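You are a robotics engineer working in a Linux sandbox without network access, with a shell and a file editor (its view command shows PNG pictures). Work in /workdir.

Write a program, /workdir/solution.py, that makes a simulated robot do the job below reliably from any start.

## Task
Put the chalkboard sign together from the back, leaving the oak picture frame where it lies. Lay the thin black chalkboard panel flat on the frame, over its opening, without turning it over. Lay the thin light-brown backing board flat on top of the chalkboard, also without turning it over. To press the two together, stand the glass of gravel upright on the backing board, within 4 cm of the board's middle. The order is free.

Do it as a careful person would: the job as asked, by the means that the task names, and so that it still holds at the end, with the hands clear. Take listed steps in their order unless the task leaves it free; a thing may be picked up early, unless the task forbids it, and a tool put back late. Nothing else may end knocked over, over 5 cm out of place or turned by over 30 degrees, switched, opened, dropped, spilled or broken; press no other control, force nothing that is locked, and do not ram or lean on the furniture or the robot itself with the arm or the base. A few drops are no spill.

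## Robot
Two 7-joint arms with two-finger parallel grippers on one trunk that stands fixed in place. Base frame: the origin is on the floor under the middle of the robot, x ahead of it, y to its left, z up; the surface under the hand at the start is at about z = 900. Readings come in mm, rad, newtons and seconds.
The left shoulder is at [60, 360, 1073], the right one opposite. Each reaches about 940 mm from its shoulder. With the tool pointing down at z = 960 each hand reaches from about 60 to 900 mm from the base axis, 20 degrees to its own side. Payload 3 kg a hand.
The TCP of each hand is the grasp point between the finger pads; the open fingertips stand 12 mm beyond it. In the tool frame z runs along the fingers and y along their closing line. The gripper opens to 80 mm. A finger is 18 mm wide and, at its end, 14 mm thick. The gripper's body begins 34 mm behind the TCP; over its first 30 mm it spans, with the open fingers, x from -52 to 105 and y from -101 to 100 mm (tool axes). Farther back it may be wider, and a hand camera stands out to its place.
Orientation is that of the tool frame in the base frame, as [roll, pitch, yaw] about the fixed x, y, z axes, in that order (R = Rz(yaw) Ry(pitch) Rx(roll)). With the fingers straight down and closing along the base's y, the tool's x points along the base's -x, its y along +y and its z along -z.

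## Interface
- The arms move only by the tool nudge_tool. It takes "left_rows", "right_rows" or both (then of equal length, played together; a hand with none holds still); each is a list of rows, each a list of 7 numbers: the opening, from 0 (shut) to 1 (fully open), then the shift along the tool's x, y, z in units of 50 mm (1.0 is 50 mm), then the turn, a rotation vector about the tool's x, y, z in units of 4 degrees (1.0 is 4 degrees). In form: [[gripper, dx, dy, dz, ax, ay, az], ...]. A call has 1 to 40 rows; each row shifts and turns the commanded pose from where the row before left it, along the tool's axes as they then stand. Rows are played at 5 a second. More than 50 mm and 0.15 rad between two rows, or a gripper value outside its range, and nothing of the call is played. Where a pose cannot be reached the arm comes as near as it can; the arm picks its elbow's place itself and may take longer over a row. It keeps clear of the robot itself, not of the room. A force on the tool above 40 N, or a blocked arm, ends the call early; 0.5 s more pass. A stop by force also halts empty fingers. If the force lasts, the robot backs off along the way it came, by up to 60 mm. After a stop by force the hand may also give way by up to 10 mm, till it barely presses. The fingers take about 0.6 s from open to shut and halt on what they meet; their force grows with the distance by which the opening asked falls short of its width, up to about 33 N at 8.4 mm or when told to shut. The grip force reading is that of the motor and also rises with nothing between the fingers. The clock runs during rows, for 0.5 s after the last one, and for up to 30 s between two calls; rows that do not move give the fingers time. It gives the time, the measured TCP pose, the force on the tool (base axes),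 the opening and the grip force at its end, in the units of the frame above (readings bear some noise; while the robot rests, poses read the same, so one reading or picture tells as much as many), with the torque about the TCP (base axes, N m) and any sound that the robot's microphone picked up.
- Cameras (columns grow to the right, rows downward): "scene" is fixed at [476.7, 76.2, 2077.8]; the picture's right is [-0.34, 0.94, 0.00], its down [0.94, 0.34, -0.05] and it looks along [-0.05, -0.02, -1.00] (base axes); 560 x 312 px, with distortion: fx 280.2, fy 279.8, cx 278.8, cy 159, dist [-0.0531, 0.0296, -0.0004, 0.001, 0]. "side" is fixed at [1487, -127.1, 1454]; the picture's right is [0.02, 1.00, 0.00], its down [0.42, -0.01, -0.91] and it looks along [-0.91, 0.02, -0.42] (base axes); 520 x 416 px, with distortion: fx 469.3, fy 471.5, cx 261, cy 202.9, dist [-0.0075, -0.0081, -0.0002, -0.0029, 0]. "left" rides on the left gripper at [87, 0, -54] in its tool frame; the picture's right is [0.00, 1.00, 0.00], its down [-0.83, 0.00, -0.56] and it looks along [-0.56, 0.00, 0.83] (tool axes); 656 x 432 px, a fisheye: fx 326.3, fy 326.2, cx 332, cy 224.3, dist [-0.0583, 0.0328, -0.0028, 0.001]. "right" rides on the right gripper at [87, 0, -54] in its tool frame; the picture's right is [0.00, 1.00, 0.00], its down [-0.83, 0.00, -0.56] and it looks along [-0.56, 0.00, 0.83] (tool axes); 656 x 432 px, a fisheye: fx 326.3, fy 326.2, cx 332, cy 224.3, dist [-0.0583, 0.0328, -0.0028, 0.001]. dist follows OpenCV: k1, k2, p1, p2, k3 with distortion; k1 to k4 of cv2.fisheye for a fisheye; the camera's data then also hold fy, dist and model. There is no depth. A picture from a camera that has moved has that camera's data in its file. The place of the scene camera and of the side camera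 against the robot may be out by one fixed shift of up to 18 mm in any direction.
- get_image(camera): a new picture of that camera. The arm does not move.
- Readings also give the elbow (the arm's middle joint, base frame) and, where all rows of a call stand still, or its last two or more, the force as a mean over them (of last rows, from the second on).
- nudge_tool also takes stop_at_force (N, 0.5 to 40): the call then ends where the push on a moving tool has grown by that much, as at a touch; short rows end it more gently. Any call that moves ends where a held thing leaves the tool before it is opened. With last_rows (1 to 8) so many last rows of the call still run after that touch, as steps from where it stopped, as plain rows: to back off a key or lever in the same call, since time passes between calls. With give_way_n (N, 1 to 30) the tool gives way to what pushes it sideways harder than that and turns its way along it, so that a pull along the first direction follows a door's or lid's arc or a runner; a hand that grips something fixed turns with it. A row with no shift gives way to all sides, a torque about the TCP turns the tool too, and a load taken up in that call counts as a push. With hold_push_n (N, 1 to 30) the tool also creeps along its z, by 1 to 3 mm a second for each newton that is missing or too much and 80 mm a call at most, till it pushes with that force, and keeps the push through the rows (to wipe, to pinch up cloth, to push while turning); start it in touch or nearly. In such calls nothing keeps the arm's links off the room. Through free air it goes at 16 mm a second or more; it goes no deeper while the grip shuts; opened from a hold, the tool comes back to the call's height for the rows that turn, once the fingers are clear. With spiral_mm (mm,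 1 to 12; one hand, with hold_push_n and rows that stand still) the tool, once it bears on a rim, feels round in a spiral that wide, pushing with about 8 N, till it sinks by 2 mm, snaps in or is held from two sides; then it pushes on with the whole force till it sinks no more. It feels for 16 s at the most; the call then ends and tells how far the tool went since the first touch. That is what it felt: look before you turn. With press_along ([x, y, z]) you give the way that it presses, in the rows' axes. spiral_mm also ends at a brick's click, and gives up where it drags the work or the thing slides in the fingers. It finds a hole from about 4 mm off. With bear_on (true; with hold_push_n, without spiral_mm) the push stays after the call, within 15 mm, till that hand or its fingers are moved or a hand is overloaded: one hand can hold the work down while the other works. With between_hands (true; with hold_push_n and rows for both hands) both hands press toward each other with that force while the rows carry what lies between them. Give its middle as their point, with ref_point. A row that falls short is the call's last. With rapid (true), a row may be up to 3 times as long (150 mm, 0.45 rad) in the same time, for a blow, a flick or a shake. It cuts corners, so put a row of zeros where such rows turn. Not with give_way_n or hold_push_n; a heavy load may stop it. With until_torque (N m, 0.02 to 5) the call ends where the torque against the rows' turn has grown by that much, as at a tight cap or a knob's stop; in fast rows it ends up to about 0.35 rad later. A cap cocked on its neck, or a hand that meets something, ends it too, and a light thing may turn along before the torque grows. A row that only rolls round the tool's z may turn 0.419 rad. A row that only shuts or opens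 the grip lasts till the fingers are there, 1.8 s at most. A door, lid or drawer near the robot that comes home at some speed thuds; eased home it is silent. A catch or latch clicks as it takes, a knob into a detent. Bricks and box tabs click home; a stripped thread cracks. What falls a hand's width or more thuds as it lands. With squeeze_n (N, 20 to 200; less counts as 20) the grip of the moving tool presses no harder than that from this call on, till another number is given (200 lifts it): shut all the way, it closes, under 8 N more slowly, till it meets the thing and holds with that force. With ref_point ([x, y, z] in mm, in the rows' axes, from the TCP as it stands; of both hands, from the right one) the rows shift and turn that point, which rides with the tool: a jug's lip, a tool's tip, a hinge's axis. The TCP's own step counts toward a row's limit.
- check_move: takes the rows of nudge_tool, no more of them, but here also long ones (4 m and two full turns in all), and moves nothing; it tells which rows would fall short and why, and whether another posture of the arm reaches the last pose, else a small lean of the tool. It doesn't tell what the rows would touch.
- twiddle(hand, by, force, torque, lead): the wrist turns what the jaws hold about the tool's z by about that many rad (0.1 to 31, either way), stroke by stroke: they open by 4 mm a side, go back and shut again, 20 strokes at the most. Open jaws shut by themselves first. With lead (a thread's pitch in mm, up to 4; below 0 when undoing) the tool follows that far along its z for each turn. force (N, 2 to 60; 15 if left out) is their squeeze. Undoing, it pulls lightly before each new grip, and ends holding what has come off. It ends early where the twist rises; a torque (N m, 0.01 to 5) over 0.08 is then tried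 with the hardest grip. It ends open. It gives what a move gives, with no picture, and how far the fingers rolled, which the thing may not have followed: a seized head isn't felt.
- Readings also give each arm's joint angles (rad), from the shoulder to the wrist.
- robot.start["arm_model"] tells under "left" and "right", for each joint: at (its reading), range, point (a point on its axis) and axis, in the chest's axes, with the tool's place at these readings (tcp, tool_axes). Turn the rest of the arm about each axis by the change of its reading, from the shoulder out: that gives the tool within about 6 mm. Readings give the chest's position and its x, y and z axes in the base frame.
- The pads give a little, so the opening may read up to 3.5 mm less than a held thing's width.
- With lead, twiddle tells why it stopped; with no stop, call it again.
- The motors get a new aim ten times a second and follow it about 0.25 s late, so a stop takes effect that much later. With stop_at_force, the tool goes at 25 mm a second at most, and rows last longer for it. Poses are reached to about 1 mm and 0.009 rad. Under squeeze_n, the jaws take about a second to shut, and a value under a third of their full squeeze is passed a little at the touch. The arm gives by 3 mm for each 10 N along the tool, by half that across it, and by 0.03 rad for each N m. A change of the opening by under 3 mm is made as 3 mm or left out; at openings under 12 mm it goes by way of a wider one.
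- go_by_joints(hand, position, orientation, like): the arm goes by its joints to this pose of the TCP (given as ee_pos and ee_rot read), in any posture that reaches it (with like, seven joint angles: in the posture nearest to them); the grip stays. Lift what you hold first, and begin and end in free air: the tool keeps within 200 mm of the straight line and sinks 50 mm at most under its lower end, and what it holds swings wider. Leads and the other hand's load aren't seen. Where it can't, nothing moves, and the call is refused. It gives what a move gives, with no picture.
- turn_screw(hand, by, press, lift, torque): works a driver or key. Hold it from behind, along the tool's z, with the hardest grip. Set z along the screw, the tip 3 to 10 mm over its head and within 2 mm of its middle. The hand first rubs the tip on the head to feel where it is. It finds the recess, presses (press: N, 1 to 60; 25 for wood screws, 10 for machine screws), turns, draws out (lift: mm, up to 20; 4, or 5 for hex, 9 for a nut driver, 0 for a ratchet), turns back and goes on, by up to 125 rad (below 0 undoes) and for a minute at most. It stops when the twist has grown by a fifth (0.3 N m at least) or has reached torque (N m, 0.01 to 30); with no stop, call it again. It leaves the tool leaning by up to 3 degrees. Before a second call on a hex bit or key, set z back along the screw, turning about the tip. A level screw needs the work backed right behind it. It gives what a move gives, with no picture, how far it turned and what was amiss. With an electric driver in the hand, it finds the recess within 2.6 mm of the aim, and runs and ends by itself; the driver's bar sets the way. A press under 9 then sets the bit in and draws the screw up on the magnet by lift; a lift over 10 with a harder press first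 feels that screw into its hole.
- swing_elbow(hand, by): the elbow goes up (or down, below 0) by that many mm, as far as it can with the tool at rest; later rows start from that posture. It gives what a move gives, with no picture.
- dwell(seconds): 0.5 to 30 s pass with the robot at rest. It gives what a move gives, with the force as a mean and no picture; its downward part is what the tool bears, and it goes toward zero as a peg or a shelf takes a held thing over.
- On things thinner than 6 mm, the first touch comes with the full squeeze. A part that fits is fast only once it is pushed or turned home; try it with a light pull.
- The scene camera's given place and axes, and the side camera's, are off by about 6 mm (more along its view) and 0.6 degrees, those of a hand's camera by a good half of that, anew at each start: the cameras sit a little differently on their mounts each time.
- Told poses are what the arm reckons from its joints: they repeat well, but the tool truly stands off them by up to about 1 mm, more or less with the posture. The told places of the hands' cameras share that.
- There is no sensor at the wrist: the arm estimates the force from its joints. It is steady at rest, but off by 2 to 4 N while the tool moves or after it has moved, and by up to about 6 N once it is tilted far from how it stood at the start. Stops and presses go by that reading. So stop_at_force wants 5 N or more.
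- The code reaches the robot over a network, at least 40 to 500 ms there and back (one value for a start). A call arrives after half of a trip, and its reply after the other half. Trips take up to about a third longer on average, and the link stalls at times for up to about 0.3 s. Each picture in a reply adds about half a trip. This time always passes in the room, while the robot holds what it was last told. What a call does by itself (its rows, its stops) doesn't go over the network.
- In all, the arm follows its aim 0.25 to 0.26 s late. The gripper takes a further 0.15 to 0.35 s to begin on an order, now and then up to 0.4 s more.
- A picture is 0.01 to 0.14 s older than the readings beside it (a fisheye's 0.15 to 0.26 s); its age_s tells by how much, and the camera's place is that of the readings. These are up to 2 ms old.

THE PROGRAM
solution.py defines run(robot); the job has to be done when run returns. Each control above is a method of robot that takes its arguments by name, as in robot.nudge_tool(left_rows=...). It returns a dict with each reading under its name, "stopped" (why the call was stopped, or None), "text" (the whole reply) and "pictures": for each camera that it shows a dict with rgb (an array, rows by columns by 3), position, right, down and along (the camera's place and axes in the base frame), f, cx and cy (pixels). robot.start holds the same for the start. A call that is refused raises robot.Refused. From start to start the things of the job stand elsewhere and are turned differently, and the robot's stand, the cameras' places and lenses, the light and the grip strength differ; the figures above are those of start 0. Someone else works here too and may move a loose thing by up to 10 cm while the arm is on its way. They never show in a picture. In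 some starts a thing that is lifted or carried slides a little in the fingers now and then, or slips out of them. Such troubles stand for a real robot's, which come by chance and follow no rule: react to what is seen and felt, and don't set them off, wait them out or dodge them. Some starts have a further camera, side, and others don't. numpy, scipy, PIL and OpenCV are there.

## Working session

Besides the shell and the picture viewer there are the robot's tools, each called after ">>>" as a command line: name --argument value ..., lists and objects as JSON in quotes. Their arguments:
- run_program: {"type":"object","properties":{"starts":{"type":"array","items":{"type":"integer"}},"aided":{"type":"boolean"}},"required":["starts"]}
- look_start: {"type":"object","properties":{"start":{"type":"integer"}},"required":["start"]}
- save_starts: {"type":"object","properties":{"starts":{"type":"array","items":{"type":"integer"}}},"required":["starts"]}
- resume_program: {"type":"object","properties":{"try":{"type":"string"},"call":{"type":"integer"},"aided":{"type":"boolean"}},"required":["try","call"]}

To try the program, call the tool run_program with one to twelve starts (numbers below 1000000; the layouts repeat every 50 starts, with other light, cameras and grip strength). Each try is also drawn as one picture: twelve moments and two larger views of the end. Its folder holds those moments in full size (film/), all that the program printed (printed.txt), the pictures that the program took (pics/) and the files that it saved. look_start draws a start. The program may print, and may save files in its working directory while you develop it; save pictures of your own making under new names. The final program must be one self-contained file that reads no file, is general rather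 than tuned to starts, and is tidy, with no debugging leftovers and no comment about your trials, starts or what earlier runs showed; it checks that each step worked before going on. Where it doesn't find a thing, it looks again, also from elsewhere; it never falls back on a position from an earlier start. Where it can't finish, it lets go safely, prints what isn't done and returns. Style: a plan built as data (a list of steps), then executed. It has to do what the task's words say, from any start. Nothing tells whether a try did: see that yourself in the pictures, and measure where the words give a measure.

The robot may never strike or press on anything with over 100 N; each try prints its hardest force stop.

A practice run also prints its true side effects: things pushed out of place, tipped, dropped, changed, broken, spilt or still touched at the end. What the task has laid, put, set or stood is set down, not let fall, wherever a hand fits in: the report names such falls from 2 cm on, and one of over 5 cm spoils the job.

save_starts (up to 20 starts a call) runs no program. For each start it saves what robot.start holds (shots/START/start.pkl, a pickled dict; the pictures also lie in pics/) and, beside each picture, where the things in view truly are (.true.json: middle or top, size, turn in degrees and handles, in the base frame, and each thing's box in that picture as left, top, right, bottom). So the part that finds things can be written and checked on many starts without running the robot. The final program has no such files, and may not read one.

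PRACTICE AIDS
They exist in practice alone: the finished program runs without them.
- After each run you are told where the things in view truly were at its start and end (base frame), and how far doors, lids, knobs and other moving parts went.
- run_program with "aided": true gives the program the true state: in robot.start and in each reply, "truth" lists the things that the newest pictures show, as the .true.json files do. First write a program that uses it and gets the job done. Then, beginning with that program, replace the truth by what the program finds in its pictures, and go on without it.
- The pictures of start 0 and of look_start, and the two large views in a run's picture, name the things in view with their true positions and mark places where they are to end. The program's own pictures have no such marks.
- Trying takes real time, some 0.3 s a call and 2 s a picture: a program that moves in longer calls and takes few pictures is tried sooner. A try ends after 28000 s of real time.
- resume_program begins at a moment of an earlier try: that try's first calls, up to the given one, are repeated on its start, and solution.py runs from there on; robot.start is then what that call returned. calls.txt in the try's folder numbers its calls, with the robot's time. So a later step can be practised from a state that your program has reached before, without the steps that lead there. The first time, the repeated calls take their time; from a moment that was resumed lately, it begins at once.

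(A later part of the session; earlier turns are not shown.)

```bash
cd /workdir; cat src/e_job.py
```

```text
# ---------------------------------------------------------------- the job

PANELS = ('chalkboard', 'backing board')
ON_TABLE_Z = TABLE_Z + PANEL_THICK
LIGHT_PUSH, DRAG_PUSH = 6, 10       # newtons
WIGGLE = np.array([(0, 0, 0), (1, 1, 0), (-1, 1, 0), (-1, -1, 0), (1, -1, 0), (0, 0, 0)])


def overview(hand, shift=(0, 0, 0)):
    return eye(mirrored(hand, 470, 300, 1420) + shift, mirrored(hand, 470, 260, TABLE_Z))


def mismatch(one, other):
    """How far apart, at the most, the corners of a panel in these two poses are."""
    return np.linalg.norm((one.p - other.p)[:2]) + np.hypot(*PANEL_HALF) * abs(wrap(one.yaw - other.yaw, np.pi))


@dataclass
class Load:
    """What a hand carries."""
    name: str
    hand: str
    hold: Pose              # the tool's pose in the thing's axes
    trail: list             # the thing's poses since it was gripped
    edge: Edge = None       # where a panel is held
    view: View = None       # how the glass looked to the hand that gripped it


class Job:
    """The steps of the job, and what is known between them."""

    def __init__(self, robot):
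        self.rig = Rig(robot)
        self.planner = Planner(self.rig)
        self.mounts = {hand: flat(0, 0, 0, 0) for hand in SIDE}
        self.casts = {hand: np.zeros(3) for hand in SIDE}
        self.overviews = {}
        self.hands = {}
        self.load = None
        self.doubts = []
        self.finished = set()
        self.setbacks = 0

    # ---- looking

    def view(self, hand, picture=None):
        return View(picture or self.rig.picture(hand), self.mounts[hand], self.casts[hand])

    def reach(self, hand, goal):
        """Takes the empty hand to the goal, if there is a free way, and tells whether there was."""
        here = self.rig.pose(hand)
        if np.linalg.norm(here.p - goal.p) < 5 and np.abs(here.R - goal.R).max() < 0.03:
            return True
        way, _ = self.planner.route(hand, goal)
        if way:
            self.rig.move(hand, way)
        return bool(way)

    def park(self, hand):
        """Brings the hand back to its overview and the arm into its usual posture, if need be by its joints."""
        rig, goal = self.rig, overview(hand)
        usual = rig.arms[hand].posture_for(goal)
        if not self.reach(hand, goal) or np.abs(rig.angles(hand) - usual).max() > 1.6:
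            if rig.pose(hand).p[2] < 1200:
                rig.move(hand, [hoisted(hand, rig.pose(hand), 1200, 320)], step=20)
            rig.go_by_joints(hand, goal, usual)
        rig.raise_elbow(hand)

    def views(self, hand, target, places):
        """Views of the target from one place after the other, as far as the hand can get there."""
        for place in places:
            if self.reach(hand, eye(np.array(place, float), target)):
                view = self.view(hand)
                self.notice_glass(view)
                yield view

    def notice_glass(self, view):
        """Notes the glass anew if the view plainly shows it in another place on the table."""
        planner, foot = self.planner, find_glass(view, TABLE_Z, least=0.45)
        if foot is not None and not planner.over_frame(foot) and np.linalg.norm(foot - planner.glass) > 15:
            if DEBUG: DEBUG.append(('changed', 'glass', foot))
            planner.note_glass(foot)

    def search_panel(self, name, views):
        """Finds the panel, lying on the table or on the frame, in the first view that shows it."""
        for view in views:
            sightings = [find_panel(view, name, z, self.planner.edge) for z in (ON_TABLE_Z, RESTING_Z[name])]
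            best = best_of(sighting for sighting, raised in zip(sightings, (False, True))
                           if sighting and self.planner.over_frame(sighting.pose.p) == raised)
            if best:
                self.planner.note_panel(name, best.pose)
                return best.pose
        raise Setback(f'the {name} was not found')

    def locate_panel(self, name):
        hand, last = self.hands[name], self.planner.panels[name].p
        x, side = np.clip(last[0], 420, 520), SIDE[hand]
        places = [(x, last[1] - side * 50, 1380), (x + 30, last[1] + side * 50, 1350), (480, side * 150, 1400)]
        return self.search_panel(name, self.views(hand, last, places))

    def frame_views(self, hand):
        """Views of the frame from above; if one shows it in another place, that is noted."""
        frame = self.planner.frame
        places = [mirrored(hand, *place) + (min(frame.p[0], 540), frame.p[1], 0)
                  for place in ((0, 50, 1380), (0, 50, 1330), (-40, 100, 1340), (40, 140, 1370), (0, 210, 1400))]
        for view in self.views(hand, frame.p, places):
            moved = None if fit_frame(view, frame) else find_frame(view)
            if moved and mismatch(moved.pose, frame) > 20:
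                if DEBUG: log(' CHANGED frame', moved.pose.p)
                self.planner.note_frame(moved.pose)
            yield view

    def search_rebate(self, hand):
        """The frame's pose, measured by the chalkboard that lies in it, or else by its opening.

        Shadows and glare can mislead, so the opening has to agree with the frame's outline or with another view.
        """
        earlier = []
        for view in self.frame_views(hand):
            outline = best_of([fit_frame(view, self.planner.frame), find_frame(view)])
            if not outline:
                continue
            if 'chalkboard' in self.finished:
                board = fit_panel(view, 'chalkboard', outline.pose.raised_to(RESTING_Z['chalkboard']), reach=14)
                if not board:
                    self.finished.remove('chalkboard')
                    raise Setback('the chalkboard is not seen in the frame')
                if len(board.edge) > TWO_SIDES:
                    return board.pose
                continue
            opening = fit_opening(view, outline.pose)
            if opening and len(opening.edge) > TWO_SIDES:
                if any(mismatch(opening.pose, other.pose) < 3 for other in (outline, *earlier)):
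                    return opening.pose
                earlier.append(opening)
        raise Setback('the frame was not found')

    def locate_rebate(self, hand):
        """Measures the frame, and once more if the camera was not right above it."""
        for _ in range(2):
            last = self.planner.frame
            self.planner.note_frame(self.search_rebate(hand))
            if np.linalg.norm((self.planner.frame.p - last.p)[:2]) < 40:
                return

    def watch_panel(self, name):
        """Posts the free hand where its camera sees the other one work."""
        watcher = OTHER[self.hands[name]]
        goals = (eye(mirrored(watcher, 450, y, 1400), mirrored(watcher, 390, -300, TABLE_Z)) for y in (60, 130, 200))
        if not any(self.reach(watcher, goal) for goal in goals):
            raise Setback(f'the {watcher} hand has no free way to its lookout')

    def confirm_panel(self, name):
        """Makes sure, through the free hand's camera, that the panel still lies where it is thought to."""
        view, panel = self.view(OTHER[self.hands[name]]), self.planner.panels[name]
        sighting = fit_panel(view, name, panel)
        if DEBUG: DEBUG.append(('confirm', sighting and round(mismatch(sighting.pose, panel), 1)))
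        if not sighting or mismatch(sighting.pose, panel) > 14:
            self.doubt(f'the {name} is not seen where it was', panel.p)

    def doubt(self, text, place, times=1):
        """A glance can err: it makes a setback only so many times while the thing is measured in the same place."""
        if sum(text == earlier and np.linalg.norm(place - where) < 5 for earlier, where in self.doubts) < times:
            self.doubts.append((text, place))
            raise Setback(text)

    # ---- getting to know the table

    def calibrate(self, hand, name, first):
        """Finds how the hand's camera sits on its mount, from three views of one panel."""
        middle, side = first.pose.p, SIDE[hand]
        x = max(middle[0], 400)
        sightings = [first]
        for place, yaw in (((x, middle[1] + side * 280, 1300), 0), ((x, middle[1] - side * 40, 1300), side * rad(80))):
            places = (np.array(place) - share * mirrored(hand, 0, 70, -20) for share in (0, 1, 2))
            if any(self.reach(hand, eye(place, at_height(place, TABLE_Z), yaw)) for place in places):
                sightings.append(find_panel(self.view(hand), name, ON_TABLE_Z))
        error = mount_error(sightings) if len(sightings) == 3 and all(sightings) else None
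        if error is None and self.setbacks < 3:
            raise Setback(f'the views of the {name} did not agree')
        self.mounts[hand] = self.mounts[hand] @ (error or flat(0, 0, 0, 0))

    def survey_panels(self, _):
        """Takes an overview with each hand, gives each panel to the hand on its side and calibrates the cameras."""
        rig = self.rig
        shift = 50 * heading(2.4 * self.setbacks) * min(self.setbacks, 1)
        rig.move_all({hand: [rig.pose(hand).raised_to(1260), overview(hand, shift)] for hand in SIDE})
        self.overviews = {hand: rig.picture(hand) for hand in SIDE}
        for hand, picture in self.overviews.items():
            self.casts[hand] = self.casts[hand] + self.view(hand, picture).colour_cast()
        self.hands = {}
        for name in PANELS:
            for hand, picture in self.overviews.items():
                sighting = find_panel(self.view(hand, picture), name, ON_TABLE_Z)
                if sighting and SIDE[hand] * sighting.pose.p[1] > 0:
                    break
            else:
                raise Setback(f'the {name} was not found')
            self.planner.note_panel(name, sighting.pose)
            if hand not in self.hands.values():
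                self.calibrate(hand, name, sighting)
            self.hands[name] = hand

    def survey_table(self, _):
        """Finds the glass, the frame, the table's edge and what must not be touched."""
        rig, planner = self.rig, self.planner
        rig.move_all({hand: [eye(mirrored(hand, 560, 220, 1400), mirrored(hand, 780, 120, TABLE_Z))] for hand in SIDE})
        overviews = [self.view(hand, self.overviews[hand]) for hand in SIDE]
        views = [*map(self.view, SIDE), *overviews]
        glass = next((foot for foot in (find_glass(view, TABLE_Z) for view in views) if foot is not None), None)
        if glass is None:
            raise Setback('the glass was not found')
        planner.note_glass(glass)
        glimpse = best_of(map(find_frame, overviews))
        between_panels = flat(*np.mean([panel.p for panel in planner.panels.values()], 0), 0)
        planner.note_frame(glimpse.pose if glimpse else between_panels)
        self.park('left')
        self.locate_rebate('right')
        edges = list(filter(None, (find_table_edge(view, planner.frame) for view in overviews)))
        if not edges:
            raise Setback("the table's edge was not found")
        planner.note_table(min(edges))
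        known = [planner.solids[name] for name in ('frame', 'rebate', 'glass', *PANELS)]
        clutter = [find_clutter(view, planner.edge, known) for view in overviews]
        clutter = np.vstack([points[side * points[:, 1] > 150] for side, points in zip(SIDE.values(), clutter)])
        planner.note_obstacles(find_glue_gun(views), clutter)
        self.finished.add('table')

    # ---- sliding a panel

    def touch_down(self, hand, surface_z):
        """Lowers the fingertips onto a surface at this height."""
        goal = self.rig.pose(hand).raised_to(surface_z + FINGERTIP - 8)
        for _ in range(3):
            touched = self.rig.feel(hand, goal, step=4)
            if self.rig.pose(hand).p[2] < surface_z + FINGERTIP + 12:
                break
        else:
            raise Setback('the fingertips met something too high up')
        if not touched:
            raise Setback('the fingertips met nothing')

    def set_fingertips_on(self, hand, panel, goal, opening=1):
        """Touches the panel where the hand can drag it to the goal from, and gives the hand's pose at the goal."""
        plan = self.planner.rubbing(hand, panel, goal, opening)
        if not plan:
            raise Setback(f'the {hand} hand has no free way to press on the panel')
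        self.rig.opening[hand] = opening
        self.rig.move(hand, plan[0])
        self.touch_down(hand, panel.p[2])
        return plan[1]

    def press(self, hand, rows, push=LIGHT_PUSH, **options):
        """Plays the rows with the fingertips pressed on what they touch."""
        down = self.rig.pose(hand).R.T @ -UP
        rows = self.rig.rests(hand, 3) + rows
        return self.rig.play({hand: rows}, hold_push_n=push, press_along=down.tolist(), **options)

    def lift_fingertips(self, hand):
        self.rig.move(hand, [self.rig.pose(hand).shifted(UP * 45)], step=15)

    def rub(self, hand, way, step, push=LIGHT_PUSH):
        """Slides the pressed fingertips along the way and lifts them."""
        height = self.rig.pose(hand).p[2]
        stopped = self.press(hand, self.rig.rows(hand, [pose.raised_to(height) for pose in way], step, 0.06), push)
        if DEBUG: log(' rubbed at %.1f' % self.rig.pose(hand).p[2], round(np.degrees(np.arcsin(-self.rig.pose(hand).R[2, 2]))))
        self.lift_fingertips(hand)
        if stopped:
            raise Setback(f'the fingertips were stopped: {stopped}')

    def drag(self, name, goal):
        end = self.set_fingertips_on(self.hands[name], self.planner.panels[name], goal)
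        self.confirm_panel(name)
        self.rub(self.hands[name], [end], step=8, push=DRAG_PUSH)
        self.planner.note_panel(name, goal)

    def pinch(self, name, way, edge):
        """Comes along the way, slips the fingers over the panel's jutting edge and shuts them."""
        hand, panel = self.hands[name], self.planner.panels[name]
        self.rig.opening[hand] = PINCH_OPENING
        self.rig.move(hand, way)
        self.confirm_panel(name)
        if self.rig.feel(hand, edge.grip(hand, panel), step=5, force=9):
            raise Setback(f'the hand met something on its way to the {name}')
        self.rig.set_fingers(hand, 0)
        if not self.rig.holds(hand) or self.rig.width(hand) > 5:
            raise Setback(f'the fingers did not shut on the {name}')

    def turn_panel(self, name, way, edge, slide):
        hand = self.hands[name]
        self.pinch(name, way, edge)
        self.rig.move(hand, [edge.grip(hand, pose) for pose in slide], step=16, angle=0.06)
        self.planner.note_panel(name, slide[-1])
        self.let_go(hand)

    def let_go(self, hand):
        """Opens the fingers and draws the hand back along them."""
        level = abs(self.rig.pose(hand).R[2, 2]) < 0.2
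        self.rig.set_fingers(hand, max(self.rig.opening[hand], PINCH_OPENING) if level else 1, rows=2)
        self.rig.move(hand, [self.rig.pose(hand).backed(STAND_OFF)], step=15)

    def on_frame(self, name):
        return self.planner.over_frame(self.planner.panels[name].p)

    def pickup_of(self, name, edges):
        hand, panel = self.hands[name], self.planner.panels[name]
        plans = ((edge, self.planner.pickup(hand, name, panel, edge)) for edge in edges)
        return next(((edge, *plan) for edge, plan in plans if plan), None)

    def edges_of(self, name):
        edges = self.planner.edges_to_take(self.hands[name], name, self.planner.panels[name])
        if not edges:
            raise Setback(f'the hand has no room to lay the {name} on the frame')
        return edges

    def bring_to_edge(self, name):
        """Drags and turns the panel till a level hand can take it at the table's edge."""
        hand = self.hands[name]
        self.locate_panel(name)
        if self.on_frame(name):
            return
        self.watch_panel(name)
        measured = True
        for _ in range(12):
            panel, edges = self.planner.panels[name], self.edges_of(name)
            if self.pickup_of(name, edges):
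                return
            slides = SlideMap(self.planner, hand, name, panel, edges)
            turning = self.planner.turning(hand, name, panel, edges, slides)
            if turning:
                self.turn_panel(name, *turning)
                measured = False
                continue
            if measured:
                goal = self.planner.dragging(name, panel, slides)
                if not goal:
                    break
                self.drag(name, goal)
            self.locate_panel(name)
            measured = True
        raise Setback(f'the {name} could not be brought to where the hand can take it')

    # ---- carrying and laying a panel

    def carry(self, way, step=25, angle=0.07):
        for pose in way:
            self.rig.move(self.load.hand, [pose], step, angle)
            self.load.trail.append(pose @ self.load.hold.inverse())

    def sight_load(self, view):
        """The carried panel's pose as it is thought to be, and as it is seen (less any droop) or None."""
        load, tool = self.load, self.rig.pose(self.load.hand)
        expected = tool @ load.hold.inverse()
        along, seen, most = load.edge.of(expected)[1], None, 0
        for droop in (0, 3, 6, 9):
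            sighting = fit_panel(view, load.name, expected.turned(tool.p, along, -rad(droop)), reach=20)
            if sighting and len(sighting.edge) > 1.15 * most:
                seen, most = sighting.pose.turned(tool.p, along, rad(droop)), len(sighting.edge)
                if DEBUG: DEBUG.append(('droop', droop, most))
        if DEBUG: DEBUG.append(('hold', seen, expected))
        return expected, seen

    def measure_hold(self, view):
        """Notes how the carried panel sits in the fingers and tells by how much that changed."""
        expected, seen = self.sight_load(view)
        if not seen:
            raise Setback(f'the {self.load.name} is not seen in the hand')
        self.load.hold = seen.inverse() @ self.rig.pose(self.load.hand)
        return mismatch(seen, expected)

    def pick_up_panel(self, name):
        if self.on_frame(name):
            return
        hand, panel = self.hands[name], self.planner.panels[name]
        plan = self.pickup_of(name, self.edges_of(name))
        if not plan:
            raise Setback(f'the hand cannot take the {name} where it lies')
        edge, way, lift = plan
        self.pinch(name, way, edge)
        self.load = Load(name, hand, panel.inverse() @ self.rig.pose(hand), [panel], edge)
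        self.carry(lift, step=15, angle=0.05)
        if not self.rig.holds(hand):
            raise Setback(f'the {name} did not come along')
        expected, seen = self.sight_load(self.view(OTHER[hand]))
        if not seen or mismatch(seen, expected) > 15:
            self.doubt(f'the {name} does not sit in the fingers as it was gripped', panel.p, times=2)
        self.rig.raise_elbow(hand)

    def lay_panel(self, name):
        """Carries the panel over the frame, sets its far edge on the ledge and lowers the other."""
        if self.on_frame(name):
            return
        rig, load, hand = self.rig, self.load, self.load.hand
        self.locate_rebate(OTHER[hand])
        ways = (self.planner.carry_way(hand, name, load.hold, load.edge, rig.angles(hand), room) for room in (1, -3))
        way = next(filter(None, ways), None)
        if not way:
            raise Setback(f'there is no free way to carry the {name}')
        self.carry(way[:-1])
        rest = resting_pose(hand, self.planner.frame, load.edge, name)
        propped = propped_pose(rest, load.edge)
        for _ in range(3):
            self.carry([propped.shifted(UP * HOVER) @ load.hold], step=12, angle=0.05)
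            view = self.view(OTHER[hand])
            if self.measure_hold(view) < 4:
                break
        if name == 'chalkboard' and not fit_frame(view, self.planner.frame):
            self.doubt('the frame is not seen where it was', self.planner.frame.p)
        rig.move(hand, [propped.shifted(UP * 8) @ load.hold], step=6)
        rig.move(hand, [propped @ load.hold], step=3)
        self.release_panel(name, rest)

    def release_panel(self, name, rest):
        """One hand lowers the propped panel while the other keeps it from following the finger that is drawn away."""
        rig, hand, edge = self.rig, self.load.hand, self.load.edge
        helper, way = OTHER[hand], release_way(rig.pose(hand), rest, edge)
        rig.set_fingers(hand, 1, rows=7)
        self.load = None
        leaning = propped_pose(rest, edge, LAY_RISE - OPENING / 2)
        normal, _, distance, _ = edge.of(leaning)
        spot = leaning.shifted((35 - distance) * normal)
        self.planner.note_panel(name, leaning)
        try:
            self.set_fingertips_on(helper, spot, spot, opening=0)
            self.press(helper, rig.rests(helper, 3), bear_on=True)
        finally:
            rig.move(hand, way[:2], step=5, angle=0.04)
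            rig.move(hand, way[2:], step=3)
            rig.move(hand, [way[-1].backed(40)], step=15)
            self.planner.note_panel(name, rest)
        self.lift_fingertips(helper)
        rig.opening[helper] = 1

    def seat_panel(self, name):
        """The hand that measured the rebate presses on the panel and nudges it till it lies square in there."""
        hand = OTHER[self.hands[name]]
        self.park(self.hands[name])
        for attempt, allowed in enumerate((0, 2, 2.5, 3, 4, 6, 12)):
            panel, frame = self.search_panel(name, self.frame_views(hand)), self.planner.frame
            if not self.on_frame(name):
                raise Setback(f'the {name} lies on the table')
            if DEBUG: DEBUG.append(('seat', (panel.p - frame.p)[:2].round(1), float(round(np.degrees(wrap(panel.yaw - frame.yaw, np.pi)), 2))))
            if mismatch(panel, frame) < allowed:
                self.finished.add(name)
                return self.park(hand)
            goal = flat(*frame.p[:2], panel.p[2], panel.yaw + wrap(frame.yaw - panel.yaw, np.pi))
            end = self.set_fingertips_on(hand, panel, goal)
            self.rub(hand, [end.shifted(shift * min(1.5 + 0.5 * attempt, 3)) for shift in WIGGLE], step=3)
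        raise Setback(f'the {name} does not settle in the rebate')

    # ---- the glass

    def locate_glass(self, hand):
        """Measures the glass from close above; it may stand on the table or on the board."""
        last = self.planner.glass
        toward = unit(at_height(last - mirrored(hand, *SHOULDER), 0))
        places = [last - back * toward + UP * up for back, up in ((140, 400), (230, 400), (310, 400), (350, 470))]
        for view in self.views(hand, last + UP * 80, places):
            for z in (TABLE_Z, RESTING_Z['backing board']):
                foot = find_glass(view, z)
                if foot is not None and self.planner.over_frame(foot) == (z > TABLE_Z):
                    self.planner.note_glass(foot)
                    return foot
        raise Setback('the glass was not found')

    def confirm_glass(self, hand):
        """Makes sure from just above that the glass still stands where it was measured."""
        foot = self.planner.glass
        seen, plainness = fit_glass(self.view(hand), foot, 40)
        if DEBUG: DEBUG.append(('rim', (seen - foot)[:2].round(1), round(float(plainness), 2)))
        if plainness < 0.2 or np.linalg.norm(seen - foot) > 10:
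            self.doubt('the glass is not seen where it was', foot)

    def glass_goal(self):
        return at_height(self.planner.frame.p, RESTING_Z['backing board'])

    def glass_in_place(self):
        return np.linalg.norm(self.planner.glass - self.glass_goal()) < 25

    def pick_up_glass(self, _):
        rig, planner = self.rig, self.planner
        for hand in sorted(SIDE, key=lambda hand: -SIDE[hand] * planner.glass[1]):
            self.park(OTHER[hand])
            self.locate_glass(hand)
            if self.glass_in_place():
                return
            plan = planner.glass_pickup(hand, self.glass_goal())
            if plan:
                break
        else:
            raise Setback('neither hand has a free way to the glass')
        way, before, grip = plan
        rig.opening[hand] = 1
        rig.move(hand, way)
        self.confirm_glass(hand)
        if rig.feel(hand, before, step=5) or rig.feel(hand, grip, step=4):
            raise Setback('the hand met something on its way round the glass')
        rig.set_fingers(hand, (2 * GLASS_RADIUS - 9) / OPENING, rows=2)
        if not rig.holds(hand):
            raise Setback('the fingers did not shut round the glass')
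        stand = flat(*planner.glass, 0)
        self.load = Load('glass', hand, stand.inverse() @ rig.pose(hand), [stand], view=self.view(hand))

    def set_glass_down(self):
        """Lowers the glass from the last place on its trail and tells whether it was felt to touch."""
        load, self.load = self.load, None
        here = load.trail[-1]
        foot = at_height(here.p, RESTING_Z['backing board'] if self.planner.over_frame(here.p) else TABLE_Z)
        self.planner.note_glass(foot)
        self.rig.move(load.hand, [here @ load.hold], step=12)
        touched = self.rig.feel(load.hand, here.raised_to(foot[2] - 10) @ load.hold, step=3, force=6)
        self.let_go(load.hand)
        return touched

    def stand_glass(self, _):
        """Carries the glass onto the board, watching that it stays in the fingers while it is over the table."""
        if self.glass_in_place():
            return
        rig, load, hand = self.rig, self.load, self.load.hand
        way = self.planner.glass_way(hand, rig.pose(hand), self.glass_goal(), rig.angles(hand))
        if not way:
            raise Setback('there is no free way to carry the glass')
        for pose in way[:2]:
            self.carry([pose], step=15, angle=0.06)
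            if DEBUG: log(' force', rig.reply[hand + '_contact_force'], rig.width(hand), rig.reply[hand + '_finger_force'])
            if not glass_stayed(load.view, self.view(hand), load.trail[0].p):
                self.doubt('the glass has slid in the fingers', load.trail[0].p, times=3)
        self.carry(way[2:], step=18, angle=0.06)
        if not self.set_glass_down():
            raise Setback('the glass did not touch the board')

    def check_sign(self, _):
        hand = min(SIDE, key=lambda hand: self.rig.pose(hand).p[2])
        self.locate_glass(hand)
        if not self.glass_in_place():
            raise Setback("the glass does not stand at the board's middle")
        self.park(hand)
        self.finished.add('glass')

    # ---- after a setback

    def note_fall(self, load):
        """Notes a thing that has slipped out as lying under the place where the hand lost it."""
        lost = self.rig.pose(load.hand) @ load.hold.inverse()
        raised = self.planner.over_frame(lost.p)
        if load.name == 'glass':
            self.planner.note_glass(at_height(lost.p, RESTING_Z['backing board'] if raised else TABLE_Z))
        else:
            self.planner.note_panel(load.name, flat(*lost.p[:2], FRAME_TOP_Z if raised else ON_TABLE_Z, lost.yaw))

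    def put_back(self):
        load = self.load
        if not self.rig.holds(load.hand):
            self.note_fall(load)
        elif load.name == 'glass':
            self.set_glass_down()
            return
        else:
            for pose in load.trail[::-1]:
                self.rig.move(load.hand, [pose @ load.hold], step=15, angle=0.05)
        self.load = None
        self.let_go(load.hand)

    def clear_hands(self):
        """Puts back what is carried and draws the hands away."""
        low = [hand for hand in SIDE if self.rig.pose(hand).p[2] < 1030 and not (self.load and self.load.hand == hand)]
        for hand in low:
            self.let_go(hand)
        if self.load:
            self.put_back()
        for hand in sorted(SIDE, key=lambda hand: -self.rig.pose(hand).p[2]):
            self.rig.opening[hand] = 1
            self.park(hand)


@dataclass
class Step:
    action: callable
    thing: str
    words: str


PLAN = [
    Step(Job.survey_panels, 'table', 'find the two panels'),
    Step(Job.survey_table, 'table', 'find the other things on the table'),
    *(Step(action, name, words.format(name)) for name in PANELS for action, words in (
        (Job.bring_to_edge, "slide the {} to the table's edge"),
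        (Job.pick_up_panel, 'pick up the {}'),
        (Job.lay_panel, 'lay the {} on the frame'),
        (Job.seat_panel, 'seat the {} in the rebate'))),
    Step(Job.pick_up_glass, 'glass', 'pick up the glass'),
    Step(Job.stand_glass, 'glass', 'stand the glass on the backing board'),
    Step(Job.check_sign, 'glass', 'check the sign'),
]
MOST_SETBACKS = 12


def run(robot):
    """Works through the plan; after a setback, the thing in hand is begun afresh."""
    job = Job(robot)
    while True:
        todo = [step for step in PLAN if step.thing not in job.finished]
        if not todo:
            return print('The sign is put together and the glass stands on it.')
        if job.setbacks > MOST_SETBACKS:
            return print('Not done:', '; '.join(step.words for step in todo))
        try:
            for step in todo:
                step.action(job, step.thing)
        except (Setback, robot.Refused) as trouble:
            print(f'Could not {step.words}: {trouble}')
            job.setbacks += 1
            try:
                job.clear_hands()
            except (Setback, robot.Refused) as trouble:
                print(f'Could not clear the hands: {trouble}')
```

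```bash
cd /workdir; cat src/d_plan.py
```

```text
# ---------------------------------------------------------------- planning

CARRY_Z = 1060.0            # a level hand's body clears the frame from here
PINCH_DEPTH = 12.0          # of the TCP inside a panel's edge, at the least
STAND_OFF = 50.0            # from where a level hand comes to its grip
PINCH_OPENING = 0.4
LAY_RISE = 85.0             # of a panel's held edge when its far edge comes down
HOVER = 22.0
RESTING_Z = {'chalkboard': LEDGE_Z + PANEL_THICK, 'backing board': LEDGE_Z + 2 * PANEL_THICK}
STRAIGHT_DOWN = pointing(0, np.pi / 2)
CARRY_CIRCLES = ((350, CARRY_Z), (325, CARRY_Z), (400, CARRY_Z), (450, CARRY_Z), (350, 1150), (420, 1150))
CARRY_STATIONS = ([(40, 80)], [(40, 80), (-10, 90)], [(40, 64), (5, 86)], [(45, 55), (15, 72), (-10, 85)],
                  [(40, 70), (0, 90), (-45, 50)], [(40, 70), (0, 90), (-35, 65), (-60, 25)],
                  [(45, 95), (0, 100), (-35, 85)])
LAYING_GRIPS = ([(0, 0, 20), (-25, -10, 19), (-40, -15, 16), (0, 0, 12), (-25, -10, 12), (-40, -15, 12)],
                [(25, 10, 12)], [(40, 15, 12)], [(60, 15, 12)], [(80, 15, 12)], [(100, 15, 12)])

PANEL_POINTS = np.array([(x * PANEL_HALF[0], y * PANEL_HALF[1], 0) for x, y in product(np.linspace(-1, 1, 25), repeat=2)
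                         if max(abs(x), abs(y)) == 1 or x % 0.5 == y % 0.5 == 0])
GLASS_POINTS = np.array([GLASS_RADIUS * heading(a) + UP * z for a in rad(np.arange(0, 360, 30)) for z in (0, 50, 100)])


@dataclass
class Edge:
    """A place on a panel's edge at which a level hand takes it."""
    index: int              # which of sides_of()
    offset: float = 0.0     # from the edge's middle, anticlockwise round the panel
    slant: float = 0.0      # of the hand from the edge's normal, anticlockwise
    depth: float = PINCH_DEPTH

    def of(self, panel):
        return sides_of(panel, PANEL_HALF)[self.index]

    def grip(self, hand, panel):
        normal, direction, distance, _ = self.of(panel)
        point = panel.p + (distance - self.depth) * normal + self.offset * direction
        return level_hand(hand, point + UP * 0.5, -turn(UP, self.slant) @ normal)


def sides_facing(hand, pose, degrees):
    """A rectangle's sides, first those that face a bearing counted toward the hand's side."""
    return np.argsort([-normal @ heading(SIDE[hand] * rad(degrees)) for normal, *_ in sides_of(pose, PANEL_HALF)])


def pinches():
    """Places all round a panel at which it may be pinched."""
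    for index, sign in product(range(4), (1, -1)):
        corner = PANEL_HALF[1 - index % 2] - 15
        for offset, slant in [*product((10, 35, 60, 90), (0, 15, -15)), *product([corner], (0, 15, 30, 45))]:
            yield Edge(index, sign * offset, sign * rad(slant))


def carried_balls(hold, points, radius=1):
    return np.insert(hold.inverse().place(points), 3, radius, axis=1)


def ball_gap(some, others):
    return (cdist(some[:, :3], others[:, :3]) - some[:, 3:] - others[:, 3]).min()


def grip_room(hand, table_edge, x, y, azimuth):
    """Room to spare for a level hand at the table's height: from the table, the shoulder and the arm's limits."""
    cos, sin = np.cos(azimuth), np.sin(azimuth)
    table = table_edge - 9 - x - np.maximum(52 * np.abs(sin) - 34 * cos, 10 * np.abs(sin) + 12 * cos)
    shoulder = np.hypot(x - WRIST * cos - SHOULDER[0], SIDE[hand] * (y - WRIST * sin) - SHOULDER[1]) - 252
    swing = 58 - np.degrees(np.abs(wrap(azimuth + SIDE[hand] * rad(48))))
    return np.minimum(np.minimum(table, shoulder / 5), swing)


class SlideMap:
    """How far a panel at the table's edge, at each place and turn, has yet to slide till it can be picked up."""
    STEP_COST = np.linalg.norm(np.mgrid[-1:2, -1:2, -1:2], axis=0)
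    BARRED = 1e5

    def __init__(self, planner, hand, name, panel, edges):
        self.hand, self.table_edge, self.z = hand, planner.edge, panel.p[2]
        self.x, self.y, self.yaw = np.meshgrid(planner.edge + np.arange(38, 87, 6), SIDE[hand] * np.arange(200, 640, 8),
                                               panel.yaw + rad(np.arange(-72, 73, 3)), indexing='ij')
        table = ground((0, 900), (-900, 900), self.z, 3)
        gaps = np.min([solid.distance(table) + 12 * (key == 'clutter') for key, solid in planner.solids.items()
                       if key not in ('table', name)], 0)
        self.gap = np.min([gaps[np.rint(x / 3).astype(int), np.rint(y / 3).astype(int) + 300]
                           for x, y in map(self.placed, PANEL_POINTS)], 0)
        self.pinches = [(edge, self.room(edge)) for edge in pinches()]
        pinch_room = np.max([room for _, room in self.pinches], 0)
        self.toll = (6 * ramp(self.gap, 22, 0) ** 2 + ramp(pinch_room, 10, 0)
                     + self.BARRED * (np.minimum(self.gap, pinch_room) < 0))
        self.ends = np.array([3 * self.toll + abs(edge.offset) / 10 + 2 * (20 - edge.depth) + 12 * ramp(room, 9, 2)
                              + self.BARRED * (room < 2) for edge, room in zip(edges, map(self.room, edges))])
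        self.spread()

    def placed(self, point):
        cos, sin = np.cos(self.yaw), np.sin(self.yaw)
        return self.x + cos * point[0] - sin * point[1], self.y + sin * point[0] + cos * point[1]

    def room(self, edge):
        hold = edge.grip(self.hand, flat(0, 0, 0, 0))
        return grip_room(self.hand, self.table_edge, *self.placed(hold.p), self.yaw + bearing(hold.R[:, 2]))

    def pose(self, cell):
        return flat(self.x[cell], self.y[cell], self.z, self.yaw[cell])

    def nearest(self, panel):
        far = np.hypot(self.x - panel.p[0], self.y - panel.p[1]) + 200 * np.abs(wrap(self.yaw - panel.yaw))
        return np.unravel_index(far.argmin(), far.shape)

    def spread(self):
        self.to_go, before = self.ends.min(0), None
        while not np.array_equal(self.to_go, before):
            before = self.to_go
            self.to_go = np.minimum(before, grey_erosion(before, structure=-self.STEP_COST, mode='nearest') + self.toll)

    def path(self, cell):
        """The cells from this one to the best end."""
        cells, padded = [cell], np.pad(self.to_go, 1, constant_values=np.inf)
        while self.to_go[cell] < self.ends[(..., *cell)].min():
            around = padded[tuple(slice(k, k + 3) for k in cell)] + np.where(self.STEP_COST, self.STEP_COST, np.inf)
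            cell = tuple(np.add(cell, np.unravel_index(around.argmin(), around.shape)) - 1)
            cells.append(cell)
        return cells

    def strike_out(self, which, cell):
        self.ends[(which, *(slice(max(k - 1, 0), k + 2) for k in cell))] = self.BARRED
        self.spread()


def flank_pose(hand):
    """Halfway between pointing down over the table and lying level beside it."""
    lean = turn(UP, SIDE[hand] * rad(20)) @ turn((1, 0, 0), -SIDE[hand] * rad(45))
    return Pose(mirrored(hand, 360, 620, 1130), lean @ STRAIGHT_DOWN)


def round_shoulder(hand, radius, place, direction):
    """A level hand with its wrist on a circle round the shoulder; degrees outward from ahead, and inward."""
    wrist = mirrored(hand, *SHOULDER) + radius * heading(SIDE[hand] * rad(place))
    direction = heading(-SIDE[hand] * rad(direction))
    return level_hand(hand, at_height(wrist + WRIST * direction, CARRY_Z), direction)


def hoisted(hand, pose, z, radius):
    """The tool raised to a height, its wrist moved out to at least that radius from the shoulder."""
    outward = at_height(pose.backed(WRIST).p - mirrored(hand, *SHOULDER), 0)
    return pose.raised_to(z).shifted(unit(outward) * max(0, radius - np.linalg.norm(outward)))


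def resting_pose(hand, frame, edge, name):
    """The panel in the rebate, its held edge on the side that the hand can reach."""
    poses = [flat(*frame.p[:2], RESTING_Z[name], frame.yaw + half_turn) for half_turn in (0, np.pi)]
    return max(poses, key=lambda pose: edge.of(pose)[0] @ heading(SIDE[hand] * rad(110)))


def propped_pose(rest, edge, rise=LAY_RISE):
    """The panel with its far edge on the ledge, just short of the wall, and its held edge raised."""
    normal, direction, distance, _ = edge.of(rest)
    return rest.turned(rest.p - distance * normal, direction, -np.arcsin(rise / 2 / distance)).shifted(1.5 * normal)


def release_way(tool, rest, edge):
    """From the opened hand on: lowers the held edge on the lower finger, then draws that finger away."""
    normal, direction, distance, _ = edge.of(rest)
    hinge = rest.p - distance * normal + direction * ((tool.p - rest.p) @ direction)

    def finger_at(reach, height, inside, pitch):
        R = turn(direction, np.arcsin(-tool.R[2, 2]) - rad(pitch)) @ tool.R
        lower = -R[:, 1] * np.sign(R[2, 1])
        tip = hinge + normal * reach + UP * (height - PANEL_THICK) + inside * R[:, 2]
        return Pose(tip - OPENING / 2 * lower - FINGERTIP * R[:, 2], R)

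    length = 2 * distance
    lowering = [finger_at(np.sqrt(length ** 2 - height ** 2) - 2, height, inside, pitch)
                for height, inside, pitch in ((41, 16, 30), (28, 10, 48))]
    leaving = [finger_at(length + back, height, 0, 48) for back, height in ((-1, 16.5), (6, 13), (20, 18))]
    return lowering + leaving


class Planner:
    """Knows where things stand and finds ways for the hands among them."""

    def __init__(self, rig):
        self.rig = rig
        self.edge = self.frame = self.glass = None
        self.panels = {}
        self.solids = {f'{hand} column': Block(flat(*mirrored(hand, *SHOULDER), 0), (0, 0), 66) for hand in SIDE}
        self.solids['table'] = Block(flat(1240, 0, TABLE_Z, 0), (1000, 2000), 6)

    def note_table(self, edge):
        self.edge = edge
        self.solids['table'] = Block(flat(edge + 1000, 0, TABLE_Z, 0), (1000, 2000), 7)

    def note_frame(self, frame):
        self.frame = frame
        self.solids['frame'] = Block(frame.raised_to(FRAME_SHOULDER_Z + 4), FRAME_HALF, 4)
        self.solids['rebate'] = Block(frame.raised_to(FRAME_TOP_Z), np.add(PANEL_HALF, 14), 3)

    def note_panel(self, name, pose):
        self.panels[name] = pose
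        self.solids[name] = Block(pose, PANEL_HALF, 4)

    def note_glass(self, foot):
        self.glass = foot
        self.solids['glass'] = Block(flat(*foot[:2], foot[2] + GLASS_HEIGHT - 6, 0), (24, 24), 22)

    def note_obstacles(self, glue_gun, clutter):
        self.solids['glue gun'] = Cloud(glue_gun, 18)
        self.solids['clutter'] = Cloud(np.vstack([clutter, clutter + UP * 18]), 10)

    def over_frame(self, point):
        return self.solids['rebate'].distance(at_height(point, TABLE_Z)) < 0

    def clear(self, balls, without, slack=1):
        """Whether balls (step, ball, 4) keep off the solids, or at least come hardly nearer than they begin."""
        for name, solid in self.solids.items():
            if name not in without:
                gaps = (solid.distance(balls[..., :3]) - balls[..., 3]).min(1)
                if gaps.min() < min(0, gaps[0] - slack):
                    if DEBUG: DEBUG.append(f'{name} {gaps.min():.0f}')
                    return False
        return True

    def slides_clear(self, name, panel, goal, slack):
        """Whether a panel can slide over the table to the goal."""
        points = np.array([pose.place(PANEL_POINTS) for pose in [panel] + steps_between(panel, [goal], 15, 0.08)])
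        return self.clear(np.insert(points, 3, 3, axis=-1), ('table', name), slack)

    def walk(self, hand, way, start=None, opening=None, load=None, without=()):
        """The posture at the end of a way, or None if the way is out of reach or blocked.

        The fingers count if their opening is given; `load` holds balls that fill a carried thing, in tool axes.
        """
        arm, other = self.rig.arms[hand], OTHER[hand]
        start = self.rig.angles(hand) if start is None else start
        poses = [arm.forward(start)[0]]
        poses += steps_between(poses[0], way, 30, 0.14)
        postures = arm.follow(start, poses)
        if postures is None:
            if DEBUG: DEBUG.append('reach')
            return None
        balls = np.array([arm.balls(angles) for angles in postures])
        if opening is not None:
            spread = opening * OPENING / 2
            fingers = [(0, side * (spread + out), z) for side in (-1, 1) for out, z in ((7, 3), (10, -12), (16, -26))]
            balls = np.hstack([balls, [np.insert(pose.place(fingers), 3, 10, axis=1) for pose in poses]])
        if not self.clear(balls, (*without, hand + ' column')):
            return None
        if load is not None:
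            carried = np.array([np.column_stack([pose.place(load[:, :3]), load[:, 3]]) for pose in poses])
            if not self.clear(carried, without) or min(map(ball_gap, carried, balls[:, :4])) < 6:
                if DEBUG: DEBUG.append('load')
                return None
            balls = np.hstack([balls, carried])
        others = self.rig.arms[other].balls(self.rig.angles(other))
        gaps = np.array([ball_gap(step, others) for step in balls])
        if DEBUG and gaps.min() < min(25, gaps[0] - 1): DEBUG.append('other arm')
        return postures[-1] if gaps.min() >= min(25, gaps[0] - 1) else None

    def route(self, hand, goal, opening=1.0):
        """A free way for the empty hand to the goal and the posture there, or (None, None)."""
        here = self.rig.pose(hand)
        high, flank = Pose(mirrored(hand, 440, 400, 1230), STRAIGHT_DOWN), flank_pose(hand)
        detours = ([], [flank], [high], [flank, high], [high, flank])
        for vias, (z, radius) in product(detours, ((1030, 0), (1150, 0), (1030, 320))):
            rise, sink = ([hoisted(hand, pose, z, radius)] if pose.p[2] < z - 5 else [] for pose in (here, goal))
            way = rise + vias + sink + [goal]
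            posture = self.walk(hand, way, None, opening)
            if posture is not None:
                return way, posture
        return None, None

    # ---- panels

    def carry_way(self, hand, name, hold, edge, start, room=None):
        """From a lifted panel round the shoulder, over the table if it can be, to where it hovers over the frame.

        `hold` is the tool's pose on the panel, and `room` what is kept free round the panel, if that is to count.
        There is no way unless the panel can be laid at its end.
        """
        rest = resting_pose(hand, self.frame, edge, name)
        propped = propped_pose(rest, edge) @ hold
        load = None if room is None else carried_balls(hold, PANEL_POINTS, room)
        here = self.rig.arms[hand].forward(start)[0]
        behind = here.backed(WRIST).p[0] < SHOULDER[0] + 50
        lead_in = [(70, 3 - SIDE[hand] * np.degrees(bearing(here.R[:, 2])))] if behind else []
        rounds = [[round_shoulder(hand, radius, *station).raised_to(z) for station in lead_in + stations]
                  for (radius, z), stations in product(CARRY_CIRCLES, CARRY_STATIONS)]

        def risk(poses):
            inside = min((pose @ hold.inverse()).p[0] for pose in poses) - self.edge
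            return poses[0].p[2] > CARRY_Z, max(70 - inside, 0) // 20

        for poses in sorted(rounds, key=risk):
            z = poses[0].p[2]
            above = Pose(at_height(propped.p, z), (rest @ hold).R)
            way = [here.raised_to(z), *poses, above, propped.shifted(UP * HOVER)]
            posture = self.walk(hand, way, start, 0, load, (name,))
            if posture is not None:
                laying = [propped, *release_way(propped, rest, edge)]
                return way if self.walk(hand, laying, posture, without=(name, 'chalkboard')) is not None else None
        return None

    def edges_to_take(self, hand, name, panel):
        """Grips on the edge that will lie on the hand's side of the frame, such as leave room to lay it."""
        arm = self.rig.arms[hand]
        start = arm.with_elbow_raised(arm.posture_for(flank_pose(hand), round_shoulder(hand, 380, 75, 40)))
        for side, choices in product(sides_facing(hand, self.frame, 85)[:2], LAYING_GRIPS):
            index = next(index for index in sides_facing(hand, panel, 135) if index % 2 == side % 2)
            edges = [Edge(index, SIDE[hand] * offset, SIDE[hand] * rad(slant), depth)
                     for offset, slant, depth in choices]
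            edges = [edge for edge in edges
                     if self.carry_way(hand, name, panel.inverse() @ edge.grip(hand, panel), edge, start)]
            if edges:
                return edges
        return []

    def approach(self, hand, name, grip):
        """The way to just before a level grip at the table's edge and the posture in the grip, or (None, None)."""
        if grip_room(hand, self.edge, *grip.p[:2], bearing(grip.R[:, 2])) < -1:
            return None, None
        way, posture = self.route(hand, grip.backed(STAND_OFF), PINCH_OPENING)
        posture = self.walk(hand, [grip], posture, PINCH_OPENING, without=(name,)) if way else None
        return (None, None) if posture is None else (way, posture)

    def pickup(self, hand, name, panel, edge):
        """The way to just before a grip on the panel and the way to lift it, if it can be carried off from there."""
        arm, grip = self.rig.arms[hand], edge.grip(hand, panel)
        way, gripping = self.approach(hand, name, grip)
        if not way:
            return None
        hold, wrist = panel.inverse() @ grip, grip.backed(WRIST).p
        for first in (grip.shifted(UP * 50), grip.turned(wrist, np.cross(grip.R[:, 2], UP), rad(13))):
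            lift = [first, hoisted(hand, grip, CARRY_Z, 350)]
            lifted = self.walk(hand, lift, gripping, 0, carried_balls(hold, PANEL_POINTS), (name,))
            if lifted is not None and self.carry_way(hand, name, hold, edge, arm.with_elbow_raised(lifted), 1):
                return way, lift
        return None

    def sound_path(self, hand, name, edges, slides, cell):
        """A path over the map to a place from which the arm can really take the panel, or None."""
        for _ in range(15):
            if slides.to_go[cell] >= slides.BARRED:
                break
            path = slides.path(cell)
            which = slides.ends[(..., *path[-1])].argmin()
            self.solids[name], kept = Block(slides.pose(path[-1]), PANEL_HALF, 4), self.solids[name]
            sound = len(path) > 1 and self.pickup(hand, name, slides.pose(path[-1]), edges[which])
            self.solids[name] = kept
            if sound:
                return path
            slides.strike_out(which, path[-1])
        return None

    def turning(self, hand, name, panel, edges, slides):
        """The way to a pinch on the panel and the panel's poses as that pinch takes it along its path, or None."""
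        cell = slides.nearest(panel)
        near = np.linalg.norm(slides.pose(cell).p - panel.p) < 8
        path = self.sound_path(hand, name, edges, slides, cell) if near else None
        if not path:
            return None
        choices = []
        for edge, room in slides.pinches:
            least = np.minimum.accumulate([room[cell] for cell in path])
            count = (least >= 0).sum()
            if count > 1:
                choices.append((count + min(least[count - 1], 10) / 20, count, edge))
        for _, count, edge in sorted(choices, key=lambda choice: -choice[0])[:12]:
            slide = [slides.pose(cell) for cell in path[1:count]]
            grips = [edge.grip(hand, pose) for pose in (panel, *slide)]
            way, posture = self.approach(hand, name, grips[0])
            onward = [*grips, grips[-1].backed(STAND_OFF)]
            if way and self.walk(hand, onward, posture, PINCH_OPENING, without=(name,)) is not None:
                return way, edge, slide
        return None

    def dragging(self, name, panel, slides):
        """Where to drag the panel to: a roomy place from which pinches can take it on even if the drag falls short."""
        spin = np.degrees(np.abs(wrap(slides.yaw - panel.yaw)))
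        shift = np.hypot(slides.x - panel.p[0], slides.y - panel.p[1])
        worst = maximum_filter(np.minimum(slides.to_go, 100), (3, 3, 5), mode='nearest')
        cost = worst + 0.4 * spin + shift / 16 + 25 * ramp(slides.gap, 30, 0) + 0.3 * np.abs(slides.x - self.edge - 50)
        cost[(spin > 10) | (shift + 3 * spin < 12) | (slides.to_go >= slides.BARRED)] = np.inf
        for slack, index in product((1, 8, 30), np.argsort(cost, None)[:min(np.isfinite(cost).sum(), 400)]):
            goal = slides.pose(np.unravel_index(index, cost.shape))
            if self.slides_clear(name, panel, goal, slack):
                return goal
        return None

    def rubbing(self, hand, panel, goal, opening):
        """The way to above a place to press on the panel, and the hand's pose after a drag toward the goal."""
        shift, spin = goal.p - panel.p, wrap(goal.yaw - panel.yaw)
        places = (0,) if self.over_frame(panel.p) else (35, 10, -15, -40, -70)
        for inward, swing, pitch in product(places, (0, 35, -35), (115, 100, 75)):
            R = pointing(SIDE[hand] * rad(swing) - spin, rad(pitch))
            start = Pose(at_height(panel.p + (inward, 0, 0), panel.p[2] + 15), R)
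            share = min(1, (start.p[0] - self.edge - 28) / max(-shift[0], 1))
            if share < 0.3:
                continue
            end = start.turned(start.p, UP, 2 * spin).shifted(share * shift)
            way, posture = self.route(hand, start.shifted(UP * 50), opening)
            if way and self.walk(hand, [start, end, end.shifted(UP * 50)], posture) is not None:
                return way, end
        return None

    # ---- the glass

    def glass_grips(self, hand):
        """Grips round the glass just under its rim, the steep and straight ones first."""
        straight = bearing(self.glass - mirrored(hand, *SHOULDER))
        options = product((80, 65, 55, 45, 38), (0, 20, -20, 40, -40, 65, -65), (0, np.pi))
        for pitch, swing, roll in sorted(options, key=lambda o: -o[0] + 0.3 * abs(o[1]) + 8 * o[2]):
            short = (90 - pitch) / 7
            depth = min(22, (31 - (GLASS_RADIUS + 1 - short) * np.cos(rad(pitch))) / np.sin(rad(pitch)))
            direction = heading(straight + rad(swing))
            point = self.glass + UP * (GLASS_HEIGHT - max(depth, 10)) - short * direction
            yield Pose(point, pointing(bearing(direction), rad(pitch)) @ turn(UP, roll)), direction

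    def glass_way(self, hand, grip, foot, start):
        """Carries the gripped glass low up to the frame, then over it to just above `foot`."""
        hold = flat(*self.glass, 0).inverse() @ grip
        load = carried_balls(hold, GLASS_POINTS)
        straight = wrap(bearing(foot - mirrored(hand, *SHOULDER)) - bearing(grip.R[:, 2]))
        line = self.glass + np.linspace(0, 1, 60)[:, None] * at_height(foot - self.glass, 0)
        last_low = line[max(0, np.argmax(self.solids['frame'].distance(line) < GLASS_RADIUS + 25) - 1)]
        for swing, stop, rise in product((0, straight / 2, straight), (last_low, self.glass), (25, 45, 90)):
            high = foot[2] + rise
            way = [flat(*self.glass + 18 * UP, 0), flat(*stop + 18 * UP, 0), flat(*stop[:2], high, 0),
                   flat(*foot[:2], high, swing), flat(*foot + 20 * UP, swing)]
            way = [pose @ hold for pose in way]
            posture = self.walk(hand, way, start, None, load, ('glass',))
            if posture is not None and self.walk(hand, [way[-1].backed(90)], posture, without=('glass',)) is not None:
                return way
        return None

    def glass_pickup(self, hand, foot):
        """The way to above the glass, the place just short of it to which the hand sinks, and the grip."""
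        for grip, direction in self.glass_grips(hand):
            if np.linalg.norm(grip.backed(WRIST).p - mirrored(hand, *SHOULDER)) > 810:
                continue
            before = grip.shifted(-28 * direction)
            over_rim = max(45, 70 - grip.R[2] @ CAMERA_PLACE)
            way, posture = self.route(hand, before.raised_to(self.glass[2] + GLASS_HEIGHT + over_rim))
            posture = self.walk(hand, [before, grip], posture, 1, without=('glass',)) if way else None
            if posture is not None and self.glass_way(hand, grip, foot, posture):
                return way, before, grip
        return None
```

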